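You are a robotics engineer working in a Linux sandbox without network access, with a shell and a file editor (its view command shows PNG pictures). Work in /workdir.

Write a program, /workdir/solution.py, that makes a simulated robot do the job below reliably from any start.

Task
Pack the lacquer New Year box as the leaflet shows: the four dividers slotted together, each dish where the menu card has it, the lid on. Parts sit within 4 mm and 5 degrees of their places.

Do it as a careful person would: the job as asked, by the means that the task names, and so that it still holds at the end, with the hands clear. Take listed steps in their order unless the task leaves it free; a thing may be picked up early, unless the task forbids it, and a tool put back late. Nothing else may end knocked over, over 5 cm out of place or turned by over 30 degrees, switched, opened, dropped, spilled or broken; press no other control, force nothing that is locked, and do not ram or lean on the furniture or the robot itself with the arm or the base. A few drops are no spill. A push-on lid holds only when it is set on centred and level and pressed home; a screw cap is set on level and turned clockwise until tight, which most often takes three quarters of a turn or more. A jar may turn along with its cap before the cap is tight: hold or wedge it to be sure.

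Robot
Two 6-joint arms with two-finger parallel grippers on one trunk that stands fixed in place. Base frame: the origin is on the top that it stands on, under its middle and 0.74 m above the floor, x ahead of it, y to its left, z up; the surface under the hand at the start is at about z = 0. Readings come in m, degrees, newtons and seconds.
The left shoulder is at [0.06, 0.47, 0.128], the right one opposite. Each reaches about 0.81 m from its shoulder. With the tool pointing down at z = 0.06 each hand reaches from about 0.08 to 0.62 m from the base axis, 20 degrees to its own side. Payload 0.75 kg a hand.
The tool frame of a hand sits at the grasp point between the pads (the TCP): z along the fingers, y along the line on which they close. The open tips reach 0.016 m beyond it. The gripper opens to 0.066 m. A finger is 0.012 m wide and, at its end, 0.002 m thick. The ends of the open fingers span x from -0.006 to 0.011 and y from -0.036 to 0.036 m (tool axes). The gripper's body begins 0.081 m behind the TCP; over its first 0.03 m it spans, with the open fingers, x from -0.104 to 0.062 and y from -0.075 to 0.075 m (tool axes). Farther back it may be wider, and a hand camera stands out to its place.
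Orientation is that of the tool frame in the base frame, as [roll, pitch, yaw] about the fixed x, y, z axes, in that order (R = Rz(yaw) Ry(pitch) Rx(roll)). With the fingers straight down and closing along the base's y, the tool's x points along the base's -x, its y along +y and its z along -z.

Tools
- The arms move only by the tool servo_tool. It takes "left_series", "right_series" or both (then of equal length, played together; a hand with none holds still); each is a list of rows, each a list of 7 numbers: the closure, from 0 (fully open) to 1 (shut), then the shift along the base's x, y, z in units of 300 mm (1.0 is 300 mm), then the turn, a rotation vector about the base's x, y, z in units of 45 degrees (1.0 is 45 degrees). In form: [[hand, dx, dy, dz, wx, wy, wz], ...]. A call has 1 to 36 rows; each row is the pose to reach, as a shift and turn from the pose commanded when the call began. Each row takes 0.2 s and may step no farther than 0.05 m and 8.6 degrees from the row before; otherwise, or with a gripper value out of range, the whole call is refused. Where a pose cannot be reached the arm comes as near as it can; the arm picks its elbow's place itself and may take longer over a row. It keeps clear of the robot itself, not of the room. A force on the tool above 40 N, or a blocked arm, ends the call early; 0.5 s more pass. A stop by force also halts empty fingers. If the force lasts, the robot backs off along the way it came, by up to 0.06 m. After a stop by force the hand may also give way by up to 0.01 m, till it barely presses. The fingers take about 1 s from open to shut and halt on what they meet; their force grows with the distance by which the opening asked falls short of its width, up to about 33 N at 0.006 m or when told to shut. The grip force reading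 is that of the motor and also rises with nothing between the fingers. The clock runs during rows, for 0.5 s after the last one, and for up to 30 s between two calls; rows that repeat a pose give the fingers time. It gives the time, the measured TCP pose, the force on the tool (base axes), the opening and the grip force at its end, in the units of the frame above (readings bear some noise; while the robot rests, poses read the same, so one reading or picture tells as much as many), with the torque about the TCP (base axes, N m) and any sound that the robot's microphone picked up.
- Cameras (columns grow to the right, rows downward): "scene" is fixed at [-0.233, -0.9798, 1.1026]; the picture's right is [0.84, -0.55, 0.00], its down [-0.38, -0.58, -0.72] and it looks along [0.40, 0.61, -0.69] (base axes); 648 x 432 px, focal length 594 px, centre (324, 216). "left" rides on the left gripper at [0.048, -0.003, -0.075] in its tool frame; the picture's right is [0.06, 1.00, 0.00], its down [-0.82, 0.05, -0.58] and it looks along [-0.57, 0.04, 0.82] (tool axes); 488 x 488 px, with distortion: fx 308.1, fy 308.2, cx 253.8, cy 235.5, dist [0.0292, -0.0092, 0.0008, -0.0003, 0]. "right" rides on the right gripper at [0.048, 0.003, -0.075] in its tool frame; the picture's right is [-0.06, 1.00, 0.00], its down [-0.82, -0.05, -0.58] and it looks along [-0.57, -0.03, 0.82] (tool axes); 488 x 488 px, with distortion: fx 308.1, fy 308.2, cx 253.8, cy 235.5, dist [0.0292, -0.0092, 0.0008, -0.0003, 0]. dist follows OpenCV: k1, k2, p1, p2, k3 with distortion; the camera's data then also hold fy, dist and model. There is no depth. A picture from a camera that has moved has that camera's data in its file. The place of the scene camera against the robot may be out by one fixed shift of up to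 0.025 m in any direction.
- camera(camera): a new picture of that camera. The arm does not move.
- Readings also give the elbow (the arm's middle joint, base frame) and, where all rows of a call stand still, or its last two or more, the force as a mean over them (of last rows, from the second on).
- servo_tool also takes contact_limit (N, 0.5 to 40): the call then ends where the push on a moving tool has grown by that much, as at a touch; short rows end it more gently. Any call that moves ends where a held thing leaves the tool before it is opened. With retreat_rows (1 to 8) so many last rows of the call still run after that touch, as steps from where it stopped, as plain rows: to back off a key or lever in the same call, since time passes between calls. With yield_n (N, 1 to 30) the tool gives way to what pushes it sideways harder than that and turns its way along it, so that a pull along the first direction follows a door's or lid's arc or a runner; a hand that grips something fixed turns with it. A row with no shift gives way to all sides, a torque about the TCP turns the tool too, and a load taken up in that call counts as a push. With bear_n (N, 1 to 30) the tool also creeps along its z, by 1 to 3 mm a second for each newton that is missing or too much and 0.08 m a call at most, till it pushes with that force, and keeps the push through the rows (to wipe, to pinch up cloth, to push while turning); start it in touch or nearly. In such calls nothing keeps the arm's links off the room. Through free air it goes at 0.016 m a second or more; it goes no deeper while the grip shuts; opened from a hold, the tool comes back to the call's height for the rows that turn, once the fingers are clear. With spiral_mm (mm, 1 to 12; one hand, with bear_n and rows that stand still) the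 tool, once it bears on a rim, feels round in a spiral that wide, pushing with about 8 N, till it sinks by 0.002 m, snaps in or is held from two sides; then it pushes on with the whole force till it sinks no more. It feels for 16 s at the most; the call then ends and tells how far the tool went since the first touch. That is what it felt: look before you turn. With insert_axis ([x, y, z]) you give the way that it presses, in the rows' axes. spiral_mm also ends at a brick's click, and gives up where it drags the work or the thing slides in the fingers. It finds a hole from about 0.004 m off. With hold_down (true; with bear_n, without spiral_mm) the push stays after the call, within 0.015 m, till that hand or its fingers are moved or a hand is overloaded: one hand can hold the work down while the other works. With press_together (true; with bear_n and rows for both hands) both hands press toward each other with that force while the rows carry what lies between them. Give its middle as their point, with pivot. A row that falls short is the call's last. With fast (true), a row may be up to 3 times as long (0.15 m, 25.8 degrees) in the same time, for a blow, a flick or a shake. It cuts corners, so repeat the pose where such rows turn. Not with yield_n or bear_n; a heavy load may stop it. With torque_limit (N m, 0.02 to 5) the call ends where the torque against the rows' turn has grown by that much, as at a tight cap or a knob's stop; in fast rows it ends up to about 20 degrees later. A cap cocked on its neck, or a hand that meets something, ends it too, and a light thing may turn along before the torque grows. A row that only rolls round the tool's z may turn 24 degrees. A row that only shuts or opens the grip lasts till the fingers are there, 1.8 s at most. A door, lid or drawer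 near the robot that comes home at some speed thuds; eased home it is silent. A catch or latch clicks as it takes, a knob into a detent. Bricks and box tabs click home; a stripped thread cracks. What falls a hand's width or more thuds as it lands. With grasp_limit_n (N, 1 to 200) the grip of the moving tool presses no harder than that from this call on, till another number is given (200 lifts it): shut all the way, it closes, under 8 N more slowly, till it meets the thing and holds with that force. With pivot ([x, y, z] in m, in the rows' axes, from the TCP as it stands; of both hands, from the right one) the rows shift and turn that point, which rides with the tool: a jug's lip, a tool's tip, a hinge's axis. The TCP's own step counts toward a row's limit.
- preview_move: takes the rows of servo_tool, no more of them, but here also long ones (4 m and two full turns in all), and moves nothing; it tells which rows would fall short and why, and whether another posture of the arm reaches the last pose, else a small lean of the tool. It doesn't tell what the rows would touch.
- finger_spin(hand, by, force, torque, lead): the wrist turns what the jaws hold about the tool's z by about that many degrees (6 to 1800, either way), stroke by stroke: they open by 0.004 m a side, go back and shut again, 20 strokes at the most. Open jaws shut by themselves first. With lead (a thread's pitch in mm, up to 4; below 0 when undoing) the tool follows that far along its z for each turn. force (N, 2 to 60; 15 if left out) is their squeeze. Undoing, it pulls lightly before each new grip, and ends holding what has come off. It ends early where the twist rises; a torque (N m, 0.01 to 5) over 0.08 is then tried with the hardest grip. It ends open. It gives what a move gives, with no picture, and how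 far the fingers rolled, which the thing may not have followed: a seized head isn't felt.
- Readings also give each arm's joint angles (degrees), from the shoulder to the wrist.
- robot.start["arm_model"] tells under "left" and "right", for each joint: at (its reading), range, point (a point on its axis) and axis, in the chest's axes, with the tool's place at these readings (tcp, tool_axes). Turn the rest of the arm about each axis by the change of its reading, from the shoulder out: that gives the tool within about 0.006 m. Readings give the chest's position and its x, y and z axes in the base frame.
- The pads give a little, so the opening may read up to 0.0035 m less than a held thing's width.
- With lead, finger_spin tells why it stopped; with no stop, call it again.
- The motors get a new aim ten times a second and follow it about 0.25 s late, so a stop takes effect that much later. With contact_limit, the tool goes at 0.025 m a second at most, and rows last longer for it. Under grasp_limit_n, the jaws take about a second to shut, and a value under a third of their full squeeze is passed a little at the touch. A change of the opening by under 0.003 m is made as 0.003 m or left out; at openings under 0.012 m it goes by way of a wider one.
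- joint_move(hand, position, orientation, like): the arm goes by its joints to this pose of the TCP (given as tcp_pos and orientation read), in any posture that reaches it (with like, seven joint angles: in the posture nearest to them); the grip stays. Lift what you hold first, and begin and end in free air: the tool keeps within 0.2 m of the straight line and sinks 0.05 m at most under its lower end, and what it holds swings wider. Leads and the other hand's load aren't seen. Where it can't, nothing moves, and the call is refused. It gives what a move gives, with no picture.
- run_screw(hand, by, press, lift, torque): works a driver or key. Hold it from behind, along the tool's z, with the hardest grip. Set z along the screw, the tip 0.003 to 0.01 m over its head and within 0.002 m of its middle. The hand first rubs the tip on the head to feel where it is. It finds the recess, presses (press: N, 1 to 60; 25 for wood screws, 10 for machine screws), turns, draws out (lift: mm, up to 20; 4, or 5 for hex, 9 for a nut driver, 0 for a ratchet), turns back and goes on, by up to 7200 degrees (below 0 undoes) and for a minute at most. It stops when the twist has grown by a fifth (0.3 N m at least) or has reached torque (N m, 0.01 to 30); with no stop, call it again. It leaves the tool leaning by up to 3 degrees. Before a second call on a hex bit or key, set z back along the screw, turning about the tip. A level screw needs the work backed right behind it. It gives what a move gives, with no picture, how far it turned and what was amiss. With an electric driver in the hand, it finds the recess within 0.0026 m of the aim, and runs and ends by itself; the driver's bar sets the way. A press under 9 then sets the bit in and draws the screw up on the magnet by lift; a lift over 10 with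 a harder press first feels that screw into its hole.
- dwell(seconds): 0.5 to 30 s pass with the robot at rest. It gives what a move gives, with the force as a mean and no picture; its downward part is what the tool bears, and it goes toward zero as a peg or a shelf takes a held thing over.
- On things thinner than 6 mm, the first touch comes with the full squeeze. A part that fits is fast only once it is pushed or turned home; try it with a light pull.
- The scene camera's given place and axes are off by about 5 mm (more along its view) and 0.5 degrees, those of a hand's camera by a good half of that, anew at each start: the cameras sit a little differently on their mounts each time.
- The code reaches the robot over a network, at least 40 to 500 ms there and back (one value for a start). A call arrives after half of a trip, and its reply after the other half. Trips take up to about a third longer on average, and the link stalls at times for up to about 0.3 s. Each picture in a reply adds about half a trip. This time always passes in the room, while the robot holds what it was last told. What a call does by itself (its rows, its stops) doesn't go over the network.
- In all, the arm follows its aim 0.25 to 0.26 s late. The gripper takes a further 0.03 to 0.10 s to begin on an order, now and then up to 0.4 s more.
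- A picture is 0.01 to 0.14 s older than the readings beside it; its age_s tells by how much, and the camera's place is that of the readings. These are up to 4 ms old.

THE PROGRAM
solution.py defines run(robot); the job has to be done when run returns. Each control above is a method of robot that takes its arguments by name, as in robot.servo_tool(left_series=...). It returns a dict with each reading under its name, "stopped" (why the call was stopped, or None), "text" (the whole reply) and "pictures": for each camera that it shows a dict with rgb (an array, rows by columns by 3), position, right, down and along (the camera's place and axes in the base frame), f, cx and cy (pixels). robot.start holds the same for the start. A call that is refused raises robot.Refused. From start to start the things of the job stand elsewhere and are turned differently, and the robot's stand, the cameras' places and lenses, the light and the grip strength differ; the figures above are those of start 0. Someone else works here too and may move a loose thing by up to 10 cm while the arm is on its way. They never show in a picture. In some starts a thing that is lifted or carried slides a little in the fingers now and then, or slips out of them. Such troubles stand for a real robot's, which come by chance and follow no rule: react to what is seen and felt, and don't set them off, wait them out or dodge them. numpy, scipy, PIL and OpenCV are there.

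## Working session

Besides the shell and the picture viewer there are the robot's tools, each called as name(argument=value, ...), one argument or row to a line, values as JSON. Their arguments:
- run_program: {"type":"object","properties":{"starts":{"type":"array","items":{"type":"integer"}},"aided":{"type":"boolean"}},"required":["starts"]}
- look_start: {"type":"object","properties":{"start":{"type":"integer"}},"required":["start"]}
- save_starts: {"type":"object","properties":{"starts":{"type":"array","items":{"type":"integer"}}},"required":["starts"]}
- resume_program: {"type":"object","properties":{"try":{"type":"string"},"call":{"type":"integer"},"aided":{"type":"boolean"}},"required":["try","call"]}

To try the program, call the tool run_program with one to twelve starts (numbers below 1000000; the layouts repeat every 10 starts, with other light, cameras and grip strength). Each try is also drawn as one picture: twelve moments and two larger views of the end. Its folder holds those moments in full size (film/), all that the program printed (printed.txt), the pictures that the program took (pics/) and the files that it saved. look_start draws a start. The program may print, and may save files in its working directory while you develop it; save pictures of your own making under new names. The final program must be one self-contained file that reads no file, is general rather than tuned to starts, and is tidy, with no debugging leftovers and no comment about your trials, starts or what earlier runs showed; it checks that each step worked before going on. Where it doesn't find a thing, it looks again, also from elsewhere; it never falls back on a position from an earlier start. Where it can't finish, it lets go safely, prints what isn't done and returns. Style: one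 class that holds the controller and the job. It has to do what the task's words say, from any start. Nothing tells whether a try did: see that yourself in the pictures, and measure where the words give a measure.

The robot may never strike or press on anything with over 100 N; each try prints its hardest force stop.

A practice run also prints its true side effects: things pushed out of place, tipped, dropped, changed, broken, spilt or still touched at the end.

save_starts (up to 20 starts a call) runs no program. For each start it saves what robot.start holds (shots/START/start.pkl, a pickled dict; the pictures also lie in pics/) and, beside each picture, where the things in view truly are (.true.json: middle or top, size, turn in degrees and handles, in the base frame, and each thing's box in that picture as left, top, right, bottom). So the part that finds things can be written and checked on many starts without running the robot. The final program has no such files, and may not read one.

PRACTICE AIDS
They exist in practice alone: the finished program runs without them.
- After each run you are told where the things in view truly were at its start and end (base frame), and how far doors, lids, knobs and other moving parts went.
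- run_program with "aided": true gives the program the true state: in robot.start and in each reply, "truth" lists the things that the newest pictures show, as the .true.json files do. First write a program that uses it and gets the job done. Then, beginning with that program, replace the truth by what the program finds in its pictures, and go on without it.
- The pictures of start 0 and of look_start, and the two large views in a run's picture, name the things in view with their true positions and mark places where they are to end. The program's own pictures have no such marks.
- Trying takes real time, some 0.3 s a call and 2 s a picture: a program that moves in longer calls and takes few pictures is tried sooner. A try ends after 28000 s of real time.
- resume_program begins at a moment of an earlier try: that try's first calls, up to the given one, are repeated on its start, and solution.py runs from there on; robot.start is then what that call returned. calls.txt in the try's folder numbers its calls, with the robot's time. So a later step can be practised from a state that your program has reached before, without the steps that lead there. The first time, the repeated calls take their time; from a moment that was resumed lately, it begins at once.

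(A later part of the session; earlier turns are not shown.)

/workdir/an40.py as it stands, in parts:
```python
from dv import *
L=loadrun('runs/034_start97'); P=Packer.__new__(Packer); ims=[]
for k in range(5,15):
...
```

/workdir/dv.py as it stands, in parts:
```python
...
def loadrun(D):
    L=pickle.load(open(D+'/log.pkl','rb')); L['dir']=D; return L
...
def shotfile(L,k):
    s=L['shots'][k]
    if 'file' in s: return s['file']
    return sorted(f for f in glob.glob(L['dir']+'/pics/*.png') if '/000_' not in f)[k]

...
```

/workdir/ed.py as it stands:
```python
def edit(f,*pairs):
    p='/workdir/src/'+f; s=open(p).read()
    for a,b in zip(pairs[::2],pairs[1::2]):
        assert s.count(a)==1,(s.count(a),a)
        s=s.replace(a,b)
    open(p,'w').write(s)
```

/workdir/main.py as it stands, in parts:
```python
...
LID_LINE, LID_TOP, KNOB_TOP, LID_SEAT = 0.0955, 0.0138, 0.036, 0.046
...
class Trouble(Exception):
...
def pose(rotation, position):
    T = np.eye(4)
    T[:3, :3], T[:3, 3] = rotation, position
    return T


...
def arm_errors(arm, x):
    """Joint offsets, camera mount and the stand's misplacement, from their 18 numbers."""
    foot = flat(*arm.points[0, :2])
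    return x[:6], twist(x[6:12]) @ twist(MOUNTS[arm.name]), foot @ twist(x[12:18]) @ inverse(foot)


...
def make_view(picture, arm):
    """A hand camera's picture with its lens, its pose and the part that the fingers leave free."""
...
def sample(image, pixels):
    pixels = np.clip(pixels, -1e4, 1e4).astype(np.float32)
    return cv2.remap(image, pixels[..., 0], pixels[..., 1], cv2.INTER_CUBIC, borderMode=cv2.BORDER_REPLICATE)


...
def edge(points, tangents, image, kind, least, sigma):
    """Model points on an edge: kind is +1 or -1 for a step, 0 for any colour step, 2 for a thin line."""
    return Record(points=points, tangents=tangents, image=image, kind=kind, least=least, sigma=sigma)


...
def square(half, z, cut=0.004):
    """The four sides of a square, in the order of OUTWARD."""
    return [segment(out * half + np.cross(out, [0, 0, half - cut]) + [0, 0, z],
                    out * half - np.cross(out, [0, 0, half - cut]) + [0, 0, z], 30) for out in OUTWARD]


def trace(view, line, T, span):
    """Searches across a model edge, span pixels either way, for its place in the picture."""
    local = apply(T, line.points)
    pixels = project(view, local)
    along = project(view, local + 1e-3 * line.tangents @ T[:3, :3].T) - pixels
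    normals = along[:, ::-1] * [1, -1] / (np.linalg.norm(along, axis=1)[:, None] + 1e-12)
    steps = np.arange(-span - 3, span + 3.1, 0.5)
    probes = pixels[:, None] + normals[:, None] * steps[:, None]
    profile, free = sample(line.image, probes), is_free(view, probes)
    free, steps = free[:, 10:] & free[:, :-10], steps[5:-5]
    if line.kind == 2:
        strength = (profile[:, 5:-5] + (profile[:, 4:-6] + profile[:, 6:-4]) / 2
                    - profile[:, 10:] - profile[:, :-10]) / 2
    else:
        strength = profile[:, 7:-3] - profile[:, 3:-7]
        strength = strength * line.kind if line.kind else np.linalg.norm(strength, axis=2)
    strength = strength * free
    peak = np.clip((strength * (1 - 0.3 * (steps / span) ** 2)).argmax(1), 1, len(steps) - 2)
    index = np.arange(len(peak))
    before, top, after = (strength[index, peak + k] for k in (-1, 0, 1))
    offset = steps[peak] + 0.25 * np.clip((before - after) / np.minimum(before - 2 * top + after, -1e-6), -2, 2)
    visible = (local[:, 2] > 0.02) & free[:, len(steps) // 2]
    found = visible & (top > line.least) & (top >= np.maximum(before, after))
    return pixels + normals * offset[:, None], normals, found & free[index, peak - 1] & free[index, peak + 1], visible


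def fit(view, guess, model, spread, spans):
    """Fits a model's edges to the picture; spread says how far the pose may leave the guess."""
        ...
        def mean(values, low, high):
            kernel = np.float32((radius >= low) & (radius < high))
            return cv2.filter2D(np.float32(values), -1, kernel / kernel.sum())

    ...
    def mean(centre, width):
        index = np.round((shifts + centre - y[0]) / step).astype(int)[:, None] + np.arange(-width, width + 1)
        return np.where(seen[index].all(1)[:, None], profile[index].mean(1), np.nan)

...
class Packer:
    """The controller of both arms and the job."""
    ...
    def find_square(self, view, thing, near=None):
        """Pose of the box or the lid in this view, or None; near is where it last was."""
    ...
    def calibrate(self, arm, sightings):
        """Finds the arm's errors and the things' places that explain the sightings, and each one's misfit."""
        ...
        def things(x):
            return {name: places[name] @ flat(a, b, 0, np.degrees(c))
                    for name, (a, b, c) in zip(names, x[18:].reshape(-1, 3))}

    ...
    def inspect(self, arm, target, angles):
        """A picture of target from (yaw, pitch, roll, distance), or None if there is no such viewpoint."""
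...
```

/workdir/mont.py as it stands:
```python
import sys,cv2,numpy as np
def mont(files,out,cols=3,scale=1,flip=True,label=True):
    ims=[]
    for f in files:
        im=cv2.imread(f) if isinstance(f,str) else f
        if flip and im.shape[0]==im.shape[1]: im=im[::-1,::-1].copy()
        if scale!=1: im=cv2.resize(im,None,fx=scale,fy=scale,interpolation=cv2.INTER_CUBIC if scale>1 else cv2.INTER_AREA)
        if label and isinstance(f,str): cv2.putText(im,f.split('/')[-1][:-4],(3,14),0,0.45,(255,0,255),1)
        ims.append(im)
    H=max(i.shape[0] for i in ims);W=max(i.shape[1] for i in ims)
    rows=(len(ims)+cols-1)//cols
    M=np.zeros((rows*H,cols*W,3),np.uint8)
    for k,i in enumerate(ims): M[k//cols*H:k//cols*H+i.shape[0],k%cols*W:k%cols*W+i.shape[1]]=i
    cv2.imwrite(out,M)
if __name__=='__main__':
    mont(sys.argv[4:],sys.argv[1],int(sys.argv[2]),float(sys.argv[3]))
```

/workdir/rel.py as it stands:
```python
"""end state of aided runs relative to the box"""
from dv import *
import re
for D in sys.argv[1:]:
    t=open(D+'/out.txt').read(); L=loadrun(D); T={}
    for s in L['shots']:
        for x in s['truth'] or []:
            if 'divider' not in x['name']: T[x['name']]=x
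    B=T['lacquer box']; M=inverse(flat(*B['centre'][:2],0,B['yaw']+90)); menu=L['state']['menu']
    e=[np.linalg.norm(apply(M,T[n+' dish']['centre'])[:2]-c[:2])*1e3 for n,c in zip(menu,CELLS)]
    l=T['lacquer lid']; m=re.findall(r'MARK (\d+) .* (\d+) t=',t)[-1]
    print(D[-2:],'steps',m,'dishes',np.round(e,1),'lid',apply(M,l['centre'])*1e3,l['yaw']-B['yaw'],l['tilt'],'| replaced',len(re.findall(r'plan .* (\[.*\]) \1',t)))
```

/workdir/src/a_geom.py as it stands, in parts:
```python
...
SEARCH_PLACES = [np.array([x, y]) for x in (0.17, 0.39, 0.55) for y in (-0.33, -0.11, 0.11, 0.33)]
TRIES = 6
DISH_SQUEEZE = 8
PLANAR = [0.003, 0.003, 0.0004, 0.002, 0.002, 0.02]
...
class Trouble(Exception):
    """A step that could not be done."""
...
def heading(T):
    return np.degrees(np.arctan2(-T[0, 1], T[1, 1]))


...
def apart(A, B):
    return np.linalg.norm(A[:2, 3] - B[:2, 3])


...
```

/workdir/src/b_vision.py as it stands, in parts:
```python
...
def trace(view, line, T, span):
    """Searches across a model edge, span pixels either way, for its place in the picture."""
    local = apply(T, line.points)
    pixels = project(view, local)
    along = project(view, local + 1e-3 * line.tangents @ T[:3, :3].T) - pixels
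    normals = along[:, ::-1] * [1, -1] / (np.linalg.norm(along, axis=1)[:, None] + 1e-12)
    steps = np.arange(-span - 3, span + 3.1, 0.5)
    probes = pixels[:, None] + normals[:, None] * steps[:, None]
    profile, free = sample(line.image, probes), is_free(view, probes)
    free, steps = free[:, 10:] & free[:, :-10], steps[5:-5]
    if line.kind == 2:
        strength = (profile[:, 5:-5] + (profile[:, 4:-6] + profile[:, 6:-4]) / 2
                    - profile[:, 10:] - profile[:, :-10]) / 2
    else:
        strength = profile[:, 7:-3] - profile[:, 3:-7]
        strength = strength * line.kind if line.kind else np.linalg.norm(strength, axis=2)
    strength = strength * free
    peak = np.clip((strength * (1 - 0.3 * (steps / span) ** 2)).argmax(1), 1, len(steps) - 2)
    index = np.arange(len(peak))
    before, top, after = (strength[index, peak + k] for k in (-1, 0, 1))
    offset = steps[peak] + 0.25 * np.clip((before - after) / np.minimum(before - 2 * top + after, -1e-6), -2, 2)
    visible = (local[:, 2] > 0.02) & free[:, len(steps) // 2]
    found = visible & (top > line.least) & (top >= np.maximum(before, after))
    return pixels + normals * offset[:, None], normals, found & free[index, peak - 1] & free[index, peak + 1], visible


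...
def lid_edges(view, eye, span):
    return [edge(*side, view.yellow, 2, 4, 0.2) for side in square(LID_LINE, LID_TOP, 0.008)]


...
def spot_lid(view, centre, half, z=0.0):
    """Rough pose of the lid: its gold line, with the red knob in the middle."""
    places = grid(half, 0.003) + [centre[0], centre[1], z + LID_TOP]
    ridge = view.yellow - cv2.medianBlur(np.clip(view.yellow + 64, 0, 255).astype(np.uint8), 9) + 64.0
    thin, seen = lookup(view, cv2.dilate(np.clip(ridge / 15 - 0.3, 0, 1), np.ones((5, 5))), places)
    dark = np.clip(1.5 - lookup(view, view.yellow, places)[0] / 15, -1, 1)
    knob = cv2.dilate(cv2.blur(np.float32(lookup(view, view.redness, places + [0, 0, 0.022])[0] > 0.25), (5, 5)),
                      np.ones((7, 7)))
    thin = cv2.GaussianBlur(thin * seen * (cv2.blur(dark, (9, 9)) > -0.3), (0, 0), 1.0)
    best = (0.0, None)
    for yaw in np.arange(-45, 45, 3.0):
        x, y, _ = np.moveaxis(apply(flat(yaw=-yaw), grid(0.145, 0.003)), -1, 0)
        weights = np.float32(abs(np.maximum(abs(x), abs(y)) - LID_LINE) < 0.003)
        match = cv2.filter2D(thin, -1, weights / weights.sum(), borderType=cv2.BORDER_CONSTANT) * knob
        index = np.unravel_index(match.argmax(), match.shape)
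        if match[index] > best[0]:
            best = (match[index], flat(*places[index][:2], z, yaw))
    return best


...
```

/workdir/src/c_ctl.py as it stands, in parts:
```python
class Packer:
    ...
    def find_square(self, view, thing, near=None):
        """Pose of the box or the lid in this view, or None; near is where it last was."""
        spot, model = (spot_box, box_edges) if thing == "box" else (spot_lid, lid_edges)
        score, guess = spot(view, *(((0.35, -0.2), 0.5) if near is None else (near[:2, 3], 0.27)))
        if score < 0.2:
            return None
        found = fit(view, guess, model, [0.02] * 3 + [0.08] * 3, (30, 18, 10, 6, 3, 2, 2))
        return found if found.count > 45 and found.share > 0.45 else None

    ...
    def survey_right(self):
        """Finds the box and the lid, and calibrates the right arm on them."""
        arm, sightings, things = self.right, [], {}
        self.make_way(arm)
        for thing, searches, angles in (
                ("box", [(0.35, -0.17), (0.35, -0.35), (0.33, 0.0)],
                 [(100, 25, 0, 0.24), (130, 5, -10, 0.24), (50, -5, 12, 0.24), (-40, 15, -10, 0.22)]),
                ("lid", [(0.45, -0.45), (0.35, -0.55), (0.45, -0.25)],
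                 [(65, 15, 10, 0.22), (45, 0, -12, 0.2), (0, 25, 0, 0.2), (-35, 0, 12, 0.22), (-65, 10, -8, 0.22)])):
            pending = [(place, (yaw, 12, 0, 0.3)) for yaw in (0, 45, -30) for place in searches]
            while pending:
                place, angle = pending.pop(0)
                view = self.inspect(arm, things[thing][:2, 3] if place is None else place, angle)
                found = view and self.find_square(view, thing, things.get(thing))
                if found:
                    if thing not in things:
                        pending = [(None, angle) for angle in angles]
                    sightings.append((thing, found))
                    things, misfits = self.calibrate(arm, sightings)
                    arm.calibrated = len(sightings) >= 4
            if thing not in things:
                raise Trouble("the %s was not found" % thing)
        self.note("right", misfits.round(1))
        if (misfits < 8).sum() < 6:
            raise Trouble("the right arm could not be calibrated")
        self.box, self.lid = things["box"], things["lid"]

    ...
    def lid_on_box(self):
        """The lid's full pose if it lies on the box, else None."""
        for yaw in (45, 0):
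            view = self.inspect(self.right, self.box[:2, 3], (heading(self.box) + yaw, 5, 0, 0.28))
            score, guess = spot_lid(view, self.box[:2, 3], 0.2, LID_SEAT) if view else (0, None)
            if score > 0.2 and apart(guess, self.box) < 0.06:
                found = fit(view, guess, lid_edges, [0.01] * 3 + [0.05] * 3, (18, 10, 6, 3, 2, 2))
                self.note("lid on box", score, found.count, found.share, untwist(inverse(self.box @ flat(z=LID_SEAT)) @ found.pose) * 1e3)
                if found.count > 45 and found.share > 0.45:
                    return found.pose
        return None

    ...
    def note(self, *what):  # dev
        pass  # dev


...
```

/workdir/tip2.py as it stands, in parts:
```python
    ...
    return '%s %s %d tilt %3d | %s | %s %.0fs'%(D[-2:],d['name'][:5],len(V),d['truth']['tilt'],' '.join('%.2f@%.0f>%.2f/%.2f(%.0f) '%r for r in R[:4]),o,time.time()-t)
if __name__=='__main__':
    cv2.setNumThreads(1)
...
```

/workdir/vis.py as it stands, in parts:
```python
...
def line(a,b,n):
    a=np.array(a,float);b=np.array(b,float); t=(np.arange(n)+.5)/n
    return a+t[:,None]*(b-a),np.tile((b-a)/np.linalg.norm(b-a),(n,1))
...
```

View /tmp/m.png

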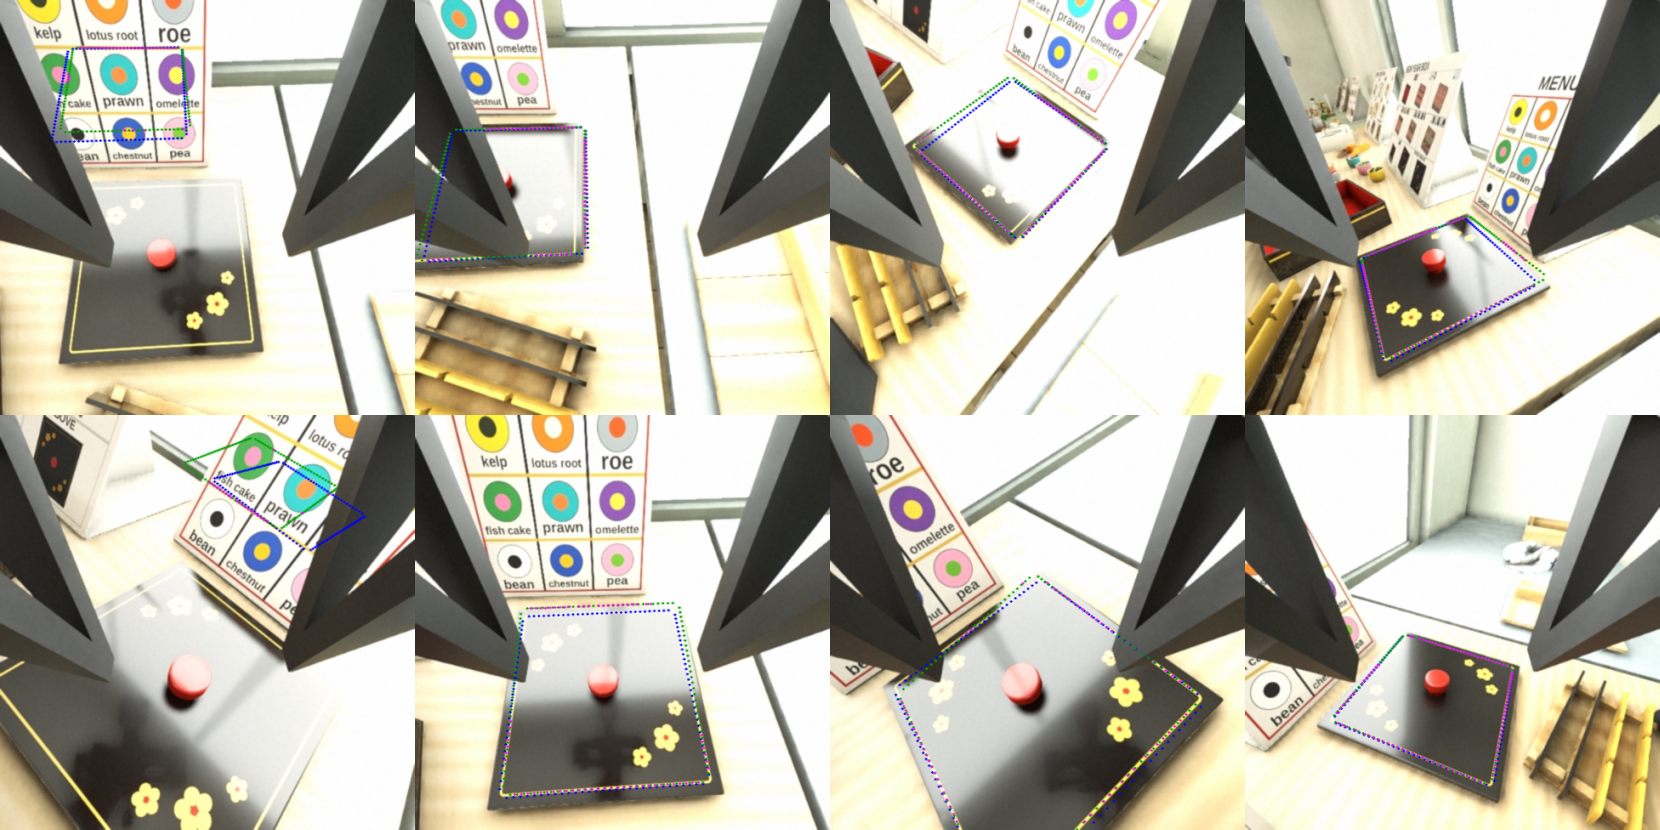

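```bash
cd /workdir; cat > bright2.py <<'P'
import cv2,glob,numpy as np
np.set_printoptions(precision=2,suppress=True,linewidth=200)
rows=[]
for d in glob.glob('shots/*')+glob.glob('runs/02[389]_*')+glob.glob('runs/033_*'):
    r=[]
    for h in('right','left'):
        im=cv2.imread(d+'/pics/000_%s.png'%h); r+=[np.percentile(im[...,1],85),(im[...,1]>252).mean(),(im.min(2)>250).mean()]
    rows.append((d,np.array(r)))
for k in(0,3):
    rows.sort(key=lambda r:r[1][k]+100*r[1][k+1]); print([(d[-3:],*r[k:k+3].round(2).tolist()) for d,r in rows[:4]+rows[-9:]])
P
python3 bright2.py; ls -d runs/*/log.pkl | wc -l; ls -d runs/0[12]*/log.pkl | tr '\n' ' '
```

```text
[('211', 192.0, 0.0, 0.0), ('t81', 192.0, 0.0, 0.0), ('t93', 193.0, 0.0, 0.0), ('200', 194.0, 0.0, 0.0), ('235', 251.0, 0.13, 0.06), ('t88', 251.0, 0.13, 0.09), ('234', 251.0, 0.13, 0.02), ('s/9', 252.0, 0.14, 0.04), ('t78', 252.0, 0.15, 0.13), ('t91', 253.0, 0.16, 0.05), ('s/5', 254.0, 0.18, 0.06), ('t97', 255.0, 0.25, 0.09), ('226', 255.0, 0.41, 0.32)]
[('t80', 162.0, 0.0, 0.0), ('238', 163.0, 0.0, 0.0), ('202', 163.0, 0.0, 0.0), ('t92', 171.0, 0.0, 0.0), ('225', 236.0, 0.06, 0.06), ('/10', 236.0, 0.08, 0.07), ('t65', 238.0, 0.06, 0.05), ('t71', 243.0, 0.08, 0.04), ('t95', 249.0, 0.12, 0.07), ('t75', 253.0, 0.16, 0.06), ('223', 255.0, 0.23, 0.16), ('t74', 255.0, 0.24, 0.09), ('t73', 255.0, 0.29, 0.1)]
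79
runs/010_start22/log.pkl runs/013_start22/log.pkl runs/014_start22/log.pkl runs/015_start22/log.pkl runs/016_start22/log.pkl runs/017_start22/log.pkl runs/018_start30/log.pkl runs/018_start31/log.pkl runs/018_start33/log.pkl runs/018_start34/log.pkl runs/018_start35/log.pkl runs/018_start37/log.pkl runs/018_start38/log.pkl runs/018_start39/log.pkl runs/020_start40/log.pkl runs/020_start41/log.pkl runs/020_start42/log.pkl runs/020_start43/log.pkl runs/020_start44/log.pkl runs/020_start46/log.pkl runs/020_start48/log.pkl runs/020_start49/log.pkl runs/021_start50/log.pkl runs/021_start51/log.pkl runs/021_start52/log.pkl runs/021_start53/log.pkl runs/021_start54/log.pkl runs/021_start55/log.pkl runs/021_start56/log.pkl runs/021_start57/log.pkl runs/021_start58/log.pkl runs/021_start59/log.pkl runs/022_start54/log.pkl runs/023_start60/log.pkl runs/023_start61/log.pkl runs/023_start62/log.pkl runs/023_start63/log.pkl runs/023_start65/log.pkl runs/023_start66/log.pkl runs/023_start67/log.pkl runs/023_start68/log.pkl runs/024_start54/log.pkl runs/025_start66/log.pkl runs/026_start66/log.pkl runs/027_start66/log.pkl runs/028_start70/log.pkl runs/028_start71/log.pkl runs/028_start72/log.pkl runs/028_start73/log.pkl runs/028_start74/log.pkl runs/028_start75/log.pkl runs/028_start76/log.pkl runs/028_start77/log.pkl runs/028_start78/log.pkl runs/028_start79/log.pkl runs/029_start80/log.pkl runs/029_start81/log.pkl runs/029_start83/log.pkl runs/029_start88/log.pkl 
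```

```bash
cd /workdir; cat > an41.py <<'P'
# replay of the right-hand survey on saved shots, with a gain
import sys,importlib
from dv import *
import main
def replay(D,gain,verbose=False):
    L=loadrun(D); P=Packer.__new__(Packer); P.note=lambda *a:0; a=Record(**L['arms']['right'].__dict__); P.right=a; P.left=None
    a.errors=np.zeros(18); a.offsets,a.mount,a.base=arm_errors(a,a.errors); a.calibrated=False
    S=[]; things={}; out=[]; shots=L['shots']
    last=max(k for k in range(min(len(shots),16)) if shots[k]['hand']=='right' and (k==0 or not np.allclose(shots[k]['errors'],shots[k-1]['errors']) )) 
    if '97' in D or '226' in D: last=len(shots)
    for k in range(last):
        s=shots[k]; a.q,a.width=s['q'],s['width']; im=cv2.imread(shotfile(L,k))[:,:,::-1].astype(np.float32)
        if gain: im=np.minimum(im*gain/ref(D),255)
        thing='box' if k<5 else 'lid'
        f=P.find_square(make_view(dict(s['pic'],rgb=im),a),thing,things.get(thing))
        if verbose: print(k,thing,f and (f.count,round(f.share,2),f.pose[:3,3]*1e3))
        if f: S.append((thing,f)); things,m=P.calibrate(a,S); a.calibrated=len(S)>=4
        out.append(bool(f))
    it=iter(m); return [next(it) if o else np.nan for o in out],things
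def ref(D):
    im=cv2.imread(D+'/pics/000_right.png'); return min(np.percentile(im[...,1],85),255)
if __name__=='__main__':
    from multiprocessing import Pool
    Ds=['runs/034_start97']+sorted(glob.glob('runs/02[38]_*'))
    for gain in map(int,sys.argv[1:]):
        R=Pool(2).starmap(replay,[(D,gain) for D in Ds]); M=np.concatenate([r[0][5:] for r in R]); B=np.concatenate([r[0][:5] for r in R])
        print('gain',gain,'lid views',len(M),'none',np.isnan(M).sum(),'bad',(M>8).sum(),'median',np.nanmedian(M).round(2),'| box none',np.isnan(B).sum(),'bad',(B>8).sum(),'median',np.nanmedian(B).round(2))
        for D,r in zip(Ds,R):
            m=np.array(r[0])
            if (m<8).sum()<9: print('  ',D[-2:],m.round(0))
P
export OMP_NUM_THREADS=1; time python3 an41.py 0 330
```

```text
gain 0 lid views 118 none 11 bad 5 median 1.98 | box none 0 bad 0 median 2.06
   97 [ 2.  1.  2.  3.  2. nan nan nan nan 77. 30. nan 42. nan 32.]
gain 330 lid views 118 none 39 bad 50 median 13.76 | box none 0 bad 5 median 2.77
   97 [  8.   8.  11.  13.  10.  61.  nan 115.  72.  74.  68.  nan  nan  nan  90.]
   60 [ 2.  2.  4.  1.  2. 40. 31. nan 20. nan 46.]
   62 [ 3.  2.  2.  6.  2. nan  3. nan nan 11.  4.]
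   63 [  6.   5.   2.   3.   4. 101.  58.  nan  14.  nan  41.]
   65 [ 4.  4.  6.  3.  2. 28.  6. 10. 18. 18. 17.]
   66 [ 4.  5.  7. 11.  2. nan 14. nan 68. nan 54.]
   67 [  1.   3.   2.   2.   2. 126.  32.  nan  93.  nan   6.]
   68 [  2.   2.   1.   2.   2.  nan  nan  nan  nan  nan 116.]
   70 [ 3.  3.  7.  2.  3. 83.  4. nan 18. nan 22.]
   71 [ 7.  3.  4.  4.  4.  8. 67.  8. 35. 59. 12.]
   72 [ 3.  4.  5.  3.  2. 11.  3.  7.  9. 19.  4.]
   73 [  2.   4.   1.   2.   3.  nan 181.  nan  nan  nan  88.]
   74 [  3.   3.   4.   2.   2.  90.   1.  nan 161.  nan   2.]
   75 [ 3.  3.  5.  3.  2. nan  2. nan nan nan 64.]
   76 [ 3.  4.  4.  5.  8.  3.  2. 19.  5.  9.  1.]
   77 [ 2.  2.  1.  2.  1. nan 35. nan  1. nan  1.]
   79 [   2.    3.    4.    2.    2. 1409.    7.   nan   14.   nan    6.]
real	0m32.336s
user	1m0.598s
sys	0m1.739s
```

```bash
cd /workdir; cat > an42.py <<'P'
from dv import *
from an41 import ref
ims=[]
for D,k in (('runs/028_start73',5),('runs/028_start74',6),('runs/023_start68',8),('runs/028_start75',9)):
    L=loadrun(D); im=cv2.imread(shotfile(L,k)).astype(np.float32)
    ims+=[im.astype(np.uint8),np.minimum(im*330/ref(D),255).astype(np.uint8)]
mont(ims[::2]+ims[1::2],'/tmp/m.png',4,0.85)
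P
python3 an42.py
```

```text
(no output)
```

View /tmp/m.png

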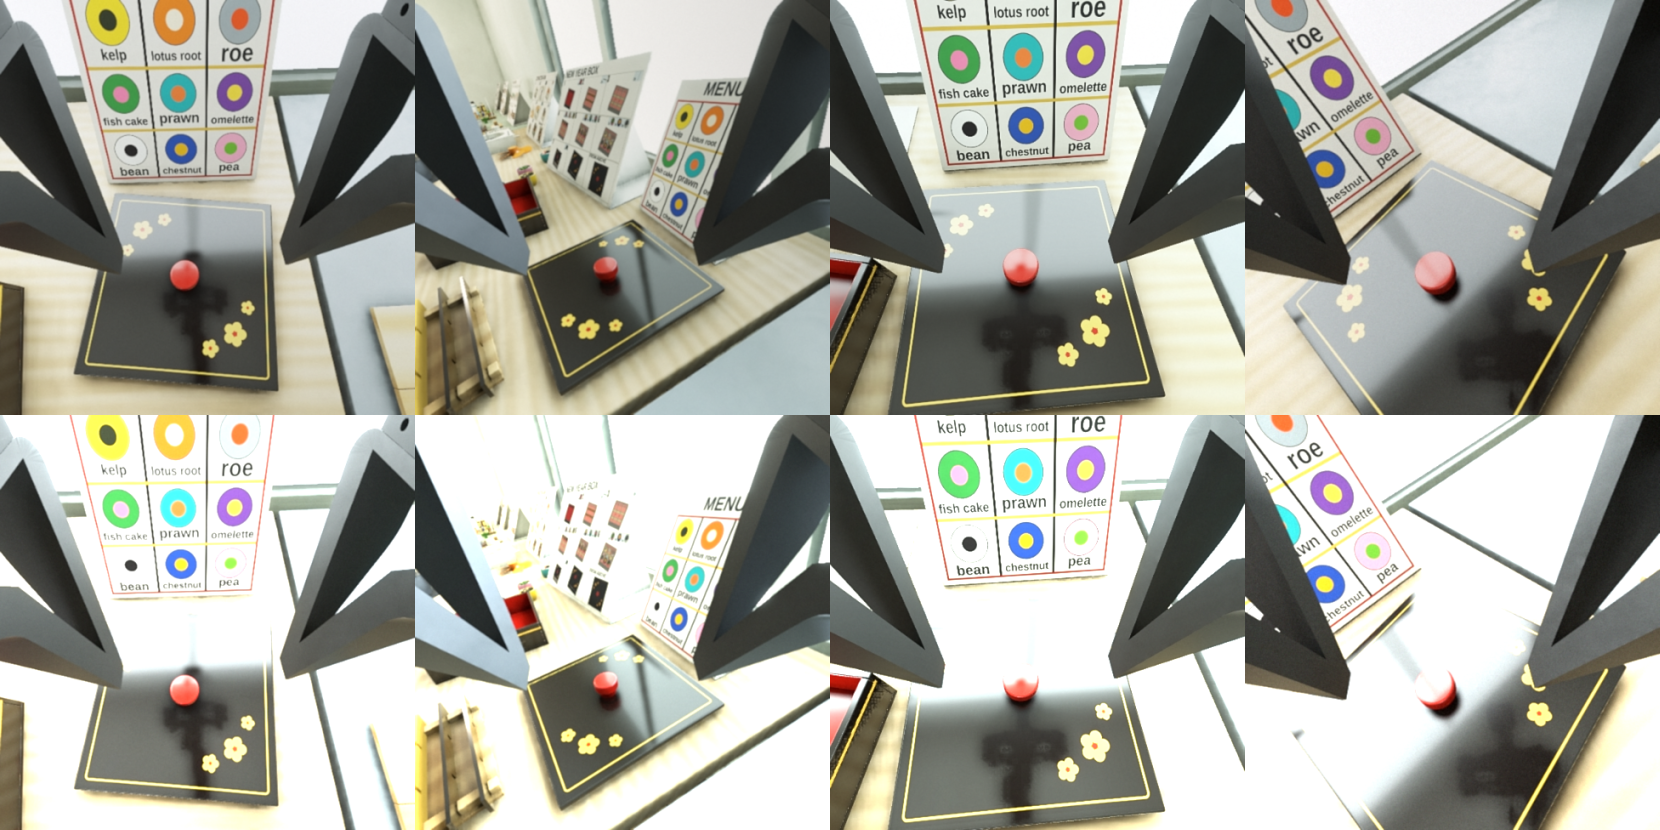

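```bash
cd /workdir; cp -r src src_033; cat > an43.py <<'P'
import sys,re
from multiprocessing import Pool
import main, an41
from dv import *
import inspect
SRC=inspect.getsource(main.trace); SPOT=inspect.getsource(main.spot_lid)
def setup(img,least,mincrit,blown,spans,thr):
    s=SRC
    if mincrit:
        s=s.replace("""(profile[:, 5:-5] + (profile[:, 4:-6] + profile[:, 6:-4]) / 2
                    - profile[:, 10:] - profile[:, :-10]) / 2""","""(profile[:, 5:-5] + (profile[:, 4:-6] + profile[:, 6:-4]) / 2) / 2 - (profile[:, 10:] + profile[:, :-10]) / 2
        strength = strength * (np.minimum(profile[:, 5:-5] - profile[:, 10:], profile[:, 5:-5] - profile[:, :-10]) > -0.0 * strength) if 0 else strength - %f * np.maximum(abs(profile[:, 10:] - profile[:, :-10]) / 2 - 0.5 * strength, 0)"""%mincrit)
    if blown:
        s=s.replace("    free, steps = free[:, 10:]","    if line.kind == 2:\n        free &= sample(view.rgb[..., 2], probes) < %d\n    free, steps = free[:, 10:]"%blown)
    exec(s,main.__dict__)
    exec(SPOT.replace("* knob\n","* knob * (places[..., 0] < 0.6)\n"),main.__dict__)
    main.lid_edges=lambda view,eye,span:[edge(*side,eval(img,dict(r=view.rgb[...,0],g=view.rgb[...,1],b=view.rgb[...,2],y=view.yellow)),2,least,0.2) for side in square(LID_LINE,LID_TOP,0.008)]
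    def fs(self,view,thing,near=None):
        spot,model=(main.spot_box,main.box_edges) if thing=='box' else (main.spot_lid,main.lid_edges)
        score,guess=spot(view,*(((0.35,-0.2),0.5) if near is None else (near[:2,3],0.27)))
        if score<(0.2 if thing=='box' else thr): return None
        f=main.fit(view,guess,model,[0.02]*3+[0.08]*3,(30,18,10,6,3,2,2) if thing=='box' else spans)
        return f if f.count>45 and f.share>0.45 else None
    main.Packer.find_square=fs
Ds=['runs/034_start97']+sorted(glob.glob('runs/028_*'))
W=(30,18,10,6,3,2,2); N=(12,8,5,3,2,2)
for cfg in eval(sys.argv[1]):
    setup(*cfg); out=[]
    for gain in (0,280,330):
        with Pool(2) as p: R=p.starmap(an41.replay,[(D,gain) for D in Ds])
        M=np.concatenate([r[0][5:] for r in R[1:]]); out.append('g%d none %d bad %d med %.2f'%(gain,np.isnan(M).sum(),(M>8).sum(),np.nanmedian(M)))
        if gain==0: m97=np.array(R[0][0][5:]).round(0)
    print(cfg,' | '.join(out),m97,flush=True)
P
export OMP_NUM_THREADS=1; timeout 570 python3 an43.py "[('y',4,0,0,W,.2),('y',4,0,0,N,.12),('y',4,2,250,N,.12),('r',4,2,0,N,.12),('r',4,2,250,N,.12),('r+y',8,2,250,N,.12),('r+y',8,2,250,W,.12),('r+y',8,0,250,N,.12),('r+y',8,2,0,N,.12)]"
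```

```text
('y', 4, 0, 0, (30, 18, 10, 6, 3, 2, 2), 0.2) g0 none 4 bad 0 med 1.79 | g280 none 10 bad 17 med 3.43 | g330 none 18 bad 23 med 8.71 [ 8. nan nan nan 77. 35. nan 55. nan 44.]
('y', 4, 0, 0, (12, 8, 5, 3, 2, 2), 0.12) g0 none 1 bad 0 med 1.86 | g280 none 6 bad 14 med 3.68 | g330 none 12 bad 27 med 10.72 [ 1. 76. nan nan 73. 38. nan 30.  1.  1.]
('y', 4, 2, 250, (12, 8, 5, 3, 2, 2), 0.12) g0 none 1 bad 0 med 1.85 | g280 none 9 bad 5 med 1.90 | g330 none 14 bad 14 med 3.62 [ 2. 74.  1.  1. 72.  1.  4.  1.  2.  1.]
('r', 4, 2, 0, (12, 8, 5, 3, 2, 2), 0.12) g0 none 1 bad 0 med 1.76 | g280 none 4 bad 1 med 1.88 | g330 none 9 bad 0 med 1.95 [2. 4. 2. 2. 3. 2. 3. 1. 2. 1.]
('r', 4, 2, 250, (12, 8, 5, 3, 2, 2), 0.12) g0 none 1 bad 0 med 1.76 | g280 none 5 bad 0 med 1.74 | g330 none 10 bad 0 med 1.82 [2. 4. 2. 2. 3. 2. 3. 1. 2. 1.]
('r+y', 8, 2, 250, (12, 8, 5, 3, 2, 2), 0.12) g0 none 1 bad 0 med 1.80 | g280 none 6 bad 2 med 1.74 | g330 none 11 bad 2 med 1.81 [ 2. 69.  2.  1. 81.  1.  3.  1.  2.  1.]
('r+y', 8, 2, 250, (30, 18, 10, 6, 3, 2, 2), 0.12) g0 none 1 bad 0 med 1.81 | g280 none 6 bad 4 med 1.85 | g330 none 13 bad 2 med 1.81 [196.   3.  nan   2.  82.   1.   3. 138.   3.   1.]
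('r+y', 8, 0, 250, (12, 8, 5, 3, 2, 2), 0.12) g0 none 1 bad 0 med 1.78 | g280 none 5 bad 4 med 2.12 | g330 none 13 bad 9 med 2.39 [ 2. 83.  1.  1. 91.  1. nan  1.  2.  1.]
('r+y', 8, 2, 0, (12, 8, 5, 3, 2, 2), 0.12) g0 none 1 bad 0 med 1.80 | g280 none 6 bad 5 med 1.93 | g330 none 10 bad 7 med 2.20 [ 2. 70.  2.  1. 79.  1.  3.  1.  2.  1.]
```

```bash
cd /workdir; cat > /tmp/e3.py <<'P'
from ed import edit
edit('b_vision.py',
"""    free, steps = free[:, 10:] & free[:, :-10], steps[5:-5]
    if line.kind == 2:
        strength = (profile[:, 5:-5] + (profile[:, 4:-6] + profile[:, 6:-4]) / 2
                    - profile[:, 10:] - profile[:, :-10]) / 2
    else:
        strength = profile[:, 7:-3] - profile[:, 3:-7]
        strength = strength * line.kind if line.kind else np.linalg.norm(strength, axis=2)
    strength = strength * free
""",
"""    if line.kind == 2:
        free &= sample(view.rgb[..., 2], probes) < BLOWN_OUT
        crest = profile[:, 5:-5] / 2 + (profile[:, 4:-6] + profile[:, 6:-4]) / 4
        drops = crest - np.array([profile[:, 10:], profile[:, :-10]])
        strength = np.minimum(drops.mean(0), 2 * drops.min(0))
    else:
        strength = profile[:, 7:-3] - profile[:, 3:-7]
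        strength = strength * line.kind if line.kind else np.linalg.norm(strength, axis=2)
    free, steps = free[:, 10:] & free[:, :-10], steps[5:-5]
    strength = strength * free
""",
"edge(*side, view.yellow, 2, 4, 0.2) for side in square(LID_LINE","edge(*side, view.rgb[..., 0], 2, 5, 0.2) for side in square(LID_LINE",
"""    \"\"\"Rough pose of the lid: its gold line, with the red knob in the middle.\"\"\"""",
"""    \"\"\"Rough pose of the lid: its gold line, with the red knob in the middle, short of the leaflet and the card.\"\"\"""",
"""                      np.ones((7, 7)))
    thin = cv2""","""                      np.ones((7, 7))) * (places[..., 0] < 0.6)
    thin = cv2""")
edit('a_geom.py',
"""TRIES = 6
""","""# For the box and the lid: the places at which to look for it; then the views of it that calibrate the arm.
SURVEY = {
    "box": ([(0.35, -0.17), (0.35, -0.35), (0.33, 0.0)],
            [(100, 25, 0, 0.24), (130, 5, -10, 0.24), (50, -5, 12, 0.24), (-40, 15, -10, 0.22), (75, 10, 0, 0.22),
             (0, 20, 10, 0.24), (-70, 5, 5, 0.24)]),
    "lid": ([(0.45, -0.45), (0.35, -0.55), (0.45, -0.25)],
            [(65, 15, 10, 0.22), (45, 0, -12, 0.2), (0, 25, 0, 0.2), (-35, 0, 12, 0.22), (-65, 10, -8, 0.22),
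             (90, 5, -8, 0.22), (-90, 15, 8, 0.22), (110, 15, 0, 0.24)])}
TRIES = 6
BLOWN_OUT = 250
""")
edit('c_ctl.py',
"""        spot, model = (spot_box, box_edges) if thing == "box" else (spot_lid, lid_edges)
        score, guess = spot(view, *(((0.35, -0.2), 0.5) if near is None else (near[:2, 3], 0.27)))
        if score < 0.2:
            return None
        found = fit(view, guess, model, [0.02] * 3 + [0.08] * 3, (30, 18, 10, 6, 3, 2, 2))
""",
"""        spot, least, model, spans = ((spot_box, 0.2, box_edges, (30, 18, 10, 6)) if thing == "box" else
                                     (spot_lid, 0.12, lid_edges, (12, 8, 5)))
        score, guess = spot(view, *(((0.35, -0.2), 0.5) if near is None else (near[:2, 3], 0.27)))
        if score < least:
            return None
        found = fit(view, guess, model, [0.02] * 3 + [0.08] * 3, spans + (3, 2, 2))
""",
"""        for thing, searches, angles in (
                ("box", [(0.35, -0.17), (0.35, -0.35), (0.33, 0.0)],
                 [(100, 25, 0, 0.24), (130, 5, -10, 0.24), (50, -5, 12, 0.24), (-40, 15, -10, 0.22)]),
                ("lid", [(0.45, -0.45), (0.35, -0.55), (0.45, -0.25)],
                 [(65, 15, 10, 0.22), (45, 0, -12, 0.2), (0, 25, 0, 0.2), (-35, 0, 12, 0.22), (-65, 10, -8, 0.22)])):
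            pending = [(place, (yaw, 12, 0, 0.3)) for yaw in (0, 45, -30) for place in searches]
            while pending:
""",
"""        for (thing, (searches, angles)), enough in zip(SURVEY.items(), (5, 6)):
            pending, good = [(place, (yaw, 12, 0, 0.3)) for yaw in (0, 65, -45) for place in searches], 0
            while pending and good < enough:
""",
"""                    arm.calibrated = len(sightings) >= 4
            if thing not in things:
                raise Trouble("the %s was not found" % thing)
        self.note("right", misfits.round(1))
        if (misfits < 8).sum() < 6:
            raise Trouble("the right arm could not be calibrated")
""",
"""                    good = sum(name == thing and misfit < 10 for (name, _), misfit in zip(sightings, misfits))
                    arm.calibrated = len(sightings) >= 4
            if good < 3:
                raise Trouble("the %s could not be measured" % thing)
        self.note("right", misfits.round(1))
""",
"""            if score > 0.2 and apart(guess, self.box) < 0.06:
                found = fit(view, guess, lid_edges, [0.01] * 3 + [0.05] * 3, (18, 10, 6, 3, 2, 2))
""",
"""            if score > 0.12 and apart(guess, self.box) < 0.06:
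                found = fit(view, guess, lid_edges, [0.01] * 3 + [0.05] * 3, (12, 8, 5, 3, 2, 2))
""",
"""        for yaw in (45, 0):
            view = self.inspect(self.right, self.box[:2, 3], (heading(self.box) + yaw, 5, 0, 0.28))
""",
"""        for yaw in (45, 90, 0):
            view = self.inspect(self.right, self.box[:2, 3], (heading(self.box) + yaw, 5, 0, 0.28))
""")
P
PYTHONPATH=/workdir python3 /tmp/e3.py; sh build.sh; export OMP_NUM_THREADS=1; python3 an41.py 0 280 330; cp dev_solution.py solution.py
```

```text
gain 0 lid views 118 none 1 bad 0 median 1.95 | box none 0 bad 0 median 2.11
gain 280 lid views 118 none 9 bad 0 median 1.87 | box none 0 bad 0 median 2.11
gain 330 lid views 118 none 19 bad 0 median 1.86 | box none 0 bad 0 median 2.58
   70 [ 4.  2.  4.  3.  2. nan  2. nan  2. nan  2.]
```

run_program(
  starts=[97,226,211,223],
  aided=true,
)

```text
start 97: the program ran to its end; ended at 1331 s after 1043 calls; force stops 0; side effects: none; picture: runs/037_start97/film.png
truly, at the start (base frame, m): lacquer box middle [0.31, -0.148, 0.026], turned -76.0 degrees; gold divider middle [0.209, -0.41, 0.017], turned -109.0 degrees; black divider middle [0.266, -0.43, 0.017], turned -109.0 degrees; gold divider middle [0.238, -0.42, 0.017], turned -109.0 degrees; black divider middle [0.294, -0.439, 0.017], turned -109.0 degrees; bean dish middle [0.342, 0.023, 0.019], turned -79.0 degrees; chestnut dish middle [0.249, 0.213, 0.019], turned -73.0 degrees; pea dish middle [0.442, 0.136, 0.019], turned -21.0 degrees; fish cake dish middle [0.253, 0.029, 0.019], turned 29.0 degrees; prawn dish middle [0.421, 0.249, 0.019], turned 58.0 degrees; omelette dish middle [0.16, 0.068, 0.019], turned 88.0 degrees; kelp dish middle [0.463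, 0.041, 0.019], turned 157.0 degrees; lotus root dish middle [0.333, 0.234, 0.019], turned -148.0 degrees; roe dish middle [0.343, 0.141, 0.019], turned -152.0 degrees; lacquer lid middle [0.46, -0.415, 0.018], turned -90.0 degrees; leaflet middle [0.609, -0.008, 0.133], turned -91.0 degrees
truly, at the end (base frame, m): lacquer box middle [0.31, -0.148, 0.026], turned -76.0 degrees; gold divider middle [0.344, -0.138, 0.018], turned -76.0 degrees; black divider middle [0.302, -0.115, 0.018], turned -165.0 degrees; gold divider middle [0.278, -0.156, 0.018], turned -76.0 degrees; black divider middle [0.319, -0.18, 0.018], turned -166.0 degrees; bean dish middle [0.23, -0.1, 0.025], turned -19.0 degrees; chestnut dish middle [0.244, -0.163, 0.025], turned -19.0 degrees; pea dish middle [0.261, -0.23, 0.025], turned 160.0 degrees; fish cake dish middle [0.293, -0.081, 0.025], turned 13.0 degrees; prawn dish middle [0.311, -0.147, 0.025], turned 31.0 degrees; omelette dish middle [0.328, -0.213, 0.025], turned -16.0 degrees; kelp dish middle [0.359, -0.064, 0.025], turned 97.0 degrees; lotus root dish middle [0.376, -0.129, 0.025], turned 159.0 degrees; roe dish middle [0.394, -0.197, 0.025], turned 58.0 degrees; lacquer lid middle [0.46, -0.415, 0.018], turned -90.0 degrees; divider rack middle [0.252, -0.425, 0.008], turned -109.0 degrees

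start 226: the program ran to its end; ended at 128 s after 74 calls; force stops 0; side effects: none; picture: runs/037_start226/film.png
truly, at the start (base frame, m): lacquer box middle [0.324, -0.166, 0.026], turned -81.0 degrees; gold divider middle [0.209, -0.421, 0.017], turned -88.0 degrees; black divider middle [0.269, -0.42, 0.017], turned -88.0 degrees; gold divider middle [0.239, -0.421, 0.017], turned -88.0 degrees; black divider middle [0.299, -0.419, 0.017], turned -88.0 degrees; bean dish middle [0.354, 0.03, 0.019], turned -77.0 degrees; chestnut dish middle [0.208, 0.219, 0.019], turned -88.0 degrees; pea dish middle [0.432, 0.141, 0.019], turned -3.0 degrees; fish cake dish middle [0.23, 0.019, 0.019], turned 24.0 degrees; prawn dish middle [0.432, 0.217, 0.019], turned 64.0 degrees; omelette dish middle [0.144, 0.049, 0.019], turned 146.0 degrees; kelp dish middle [0.426, 0.016, 0.019], turned 162.0 degrees; lotus root dish middle [0.309, 0.229, 0.019], turned 153.0 degrees; roe dish middle [0.279, 0.111, 0.019], turned -110.0 degrees; lacquer lid middle [0.46, -0.452, 0.018], turned -93.0 degrees; leaflet middle [0.597, 0.01, 0.133], turned -86.0 degrees
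truly, at the end (base frame, m): lacquer box middle [0.324, -0.166, 0.026], turned -81.0 degrees; gold divider middle [0.209, -0.421, 0.017], turned -88.0 degrees; black divider middle [0.269, -0.42, 0.017], turned -88.0 degrees; gold divider middle [0.239, -0.421, 0.017], turned -88.0 degrees; black divider middle [0.299, -0.419, 0.017], turned -88.0 degrees; bean dish middle [0.354, 0.03, 0.019], turned -77.0 degrees; chestnut dish middle [0.208, 0.219, 0.019], turned -88.0 degrees; pea dish middle [0.432, 0.141, 0.019], turned -3.0 degrees; fish cake dish middle [0.23, 0.019, 0.019], turned 24.0 degrees; prawn dish middle [0.432, 0.217, 0.019], turned 64.0 degrees; omelette dish middle [0.144, 0.049, 0.019], turned 146.0 degrees; kelp dish middle [0.426, 0.016, 0.019], turned 162.0 degrees; lotus root dish middle [0.309, 0.229, 0.019], turned 153.0 degrees; roe dish middle [0.279, 0.111, 0.019], turned -110.0 degrees; lacquer lid middle [0.46, -0.452, 0.018], turned -93.0 degrees; divider rack middle [0.254, -0.42, 0.008], turned -88.0 degrees

start 211: the program ran to its end; ended at 1231 s after 973 calls; force stops 0; side effects: none; picture: runs/037_start211/film.png
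truly, at the start (base frame, m): lacquer box middle [0.357, -0.151, 0.026], turned -108.0 degrees; gold divider middle [0.203, -0.424, 0.017], turned -102.0 degrees; black divider middle [0.262, -0.437, 0.017], turned -102.0 degrees; gold divider middle [0.233, -0.43, 0.017], turned -102.0 degrees; black divider middle [0.291, -0.443, 0.017], turned -102.0 degrees; bean dish middle [0.34, 0.022, 0.019], turned -88.0 degrees; chestnut dish middle [0.215, 0.229, 0.019], turned -71.0 degrees; pea dish middle [0.467, 0.127, 0.019], turned 6.0 degrees; fish cake dish middle [0.156, -0.027, 0.019], turned 37.0 degrees; prawn dish middle [0.447, 0.241, 0.019], turned 54.0 degrees; omelette dish middle [0.248, 0.032, 0.019], turned 76.0 degrees; kelp dish middle [0.435, 0.05, 0.019], turned 158.0 degrees; lotus root dish middle [0.362, 0.242, 0.019], turned 165.0 degrees; roe dish middle [0.247, 0.137, 0.019], turned -111.0 degrees; lacquer lid middle [0.457, -0.421, 0.018], turned -93.0 degrees; leaflet middle [0.617, 0.009, 0.133], turned -93.0 degrees
truly, at the end (base frame, m): lacquer box middle [0.358, -0.15, 0.026], turned -108.0 degrees; gold divider middle [0.391, -0.16, 0.018], turned 72.0 degrees; black divider middle [0.369, -0.118, 0.018], turned 162.0 degrees; gold divider middle [0.326, -0.139, 0.018], turned -108.0 degrees; black divider middle [0.348, -0.182, 0.018], turned 162.0 degrees; bean dish middle [0.316, -0.063, 0.025], turned -44.0 degrees; chestnut dish middle [0.294, -0.128, 0.025], turned -28.0 degrees; pea dish middle [0.274, -0.193, 0.025], turned 52.0 degrees; fish cake dish middle [0.38, -0.086, 0.025], turned -8.0 degrees; prawn dish middle [0.359, -0.15, 0.025], turned 23.0 degrees; omelette dish middle [0.338, -0.213, 0.025], turned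 -44.0 degrees; kelp dish middle [0.445, -0.106, 0.025], turned 113.0 degrees; lotus root dish middle [0.423, -0.17, 0.025], turned 74.0 degrees; roe dish middle [0.403, -0.236, 0.025], turned 99.0 degrees; lacquer lid middle [0.358, -0.15, 0.064], turned -108.0 degrees; divider rack middle [0.248, -0.434, 0.008], turned -102.0 degrees

start 223: the program ran to its end; ended at 1401 s after 988 calls; force stops 0; side effects: none; picture: runs/037_start223/film.png
truly, at the start (base frame, m): lacquer box middle [0.329, -0.163, 0.026], turned -80.0 degrees; gold divider middle [0.194, -0.443, 0.017], turned -81.0 degrees; black divider middle [0.254, -0.434, 0.017], turned -81.0 degrees; gold divider middle [0.224, -0.438, 0.017], turned -81.0 degrees; black divider middle [0.283, -0.429, 0.017], turned -81.0 degrees; bean dish middle [0.354, 0.048, 0.019], turned -74.0 degrees; chestnut dish middle [0.173, 0.148, 0.019], turned -31.0 degrees; pea dish middle [0.436, 0.117, 0.019], turned -5.0 degrees; fish cake dish middle [0.204, 0.008, 0.019], turned 65.0 degrees; prawn dish middle [0.421, 0.193, 0.019], turned 81.0 degrees; omelette dish middle [0.272, 0.084, 0.019], turned 93.0 degrees; kelp dish middle [0.433, 0.02, 0.019], turned 155.0 degrees; lotus root dish middle [0.256, 0.156, 0.019], turned -158.0 degrees; roe dish middle [0.347, 0.125, 0.019], turned -130.0 degrees; lacquer lid middle [0.45, -0.441, 0.018], turned -98.0 degrees; leaflet middle [0.603, 0.039, 0.133], turned -82.0 degrees
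truly, at the end (base frame, m): lacquer box middle [0.333, -0.159, 0.026], turned -79.0 degrees; gold divider middle [0.367, -0.153, 0.018], turned 101.0 degrees; black divider middle [0.327, -0.126, 0.018], turned -170.0 degrees; gold divider middle [0.3, -0.165, 0.018], turned -79.0 degrees; black divider middle [0.34, -0.192, 0.018], turned -170.0 degrees; bean dish middle [0.254, -0.106, 0.025], turned 16.0 degrees; pea dish middle [0.281, -0.24, 0.025], turned 159.0 degrees; fish cake dish middle [0.321, -0.093, 0.025], turned 50.0 degrees; prawn dish middle [0.332, -0.159, 0.025], turned 36.0 degrees; omelette dish middle [0.347, -0.226, 0.025], turned -13.0 degrees; kelp dish middle [0.388, -0.08, 0.025], turned 154.0 degrees; lotus root dish middle [0.4, -0.147, 0.025], turned 172.0 degrees; roe dish middle [0.414, -0.212, 0.025], turned 96.0 degrees; lacquer lid middle [0.334, -0.159, 0.064], turned -79.0 degrees; divider rack middle [0.239, -0.436, 0.008], turned -82.0 degrees; fan propeller middle [0.439, 0.465, 0.016], turned -90.0 degrees
```

```bash
cd /workdir; cp final_v1.py solution.py; for d in runs/035_*; do echo $d; grep "TROUBLE\|Stopped\|MOVED\|Trace\|Error\| right \[\|lid on box\|track lid\|WALL" $d/out.txt | cut -c1-170 | head -30; done; python3 rel.py runs/035_*
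```

```text
runs/035_*grep: runs/035_*/out.txt: No such file or directory
Traceback (most recent call last):
  File "/workdir/rel.py", line 5, in <module>
    t=open(D+'/out.txt').read(); L=loadrun(D); T={}
      ~~~~^^^^^^^^^^^^^^
FileNotFoundError: [Errno 2] No such file or directory: 'runs/035_*/out.txt'
```

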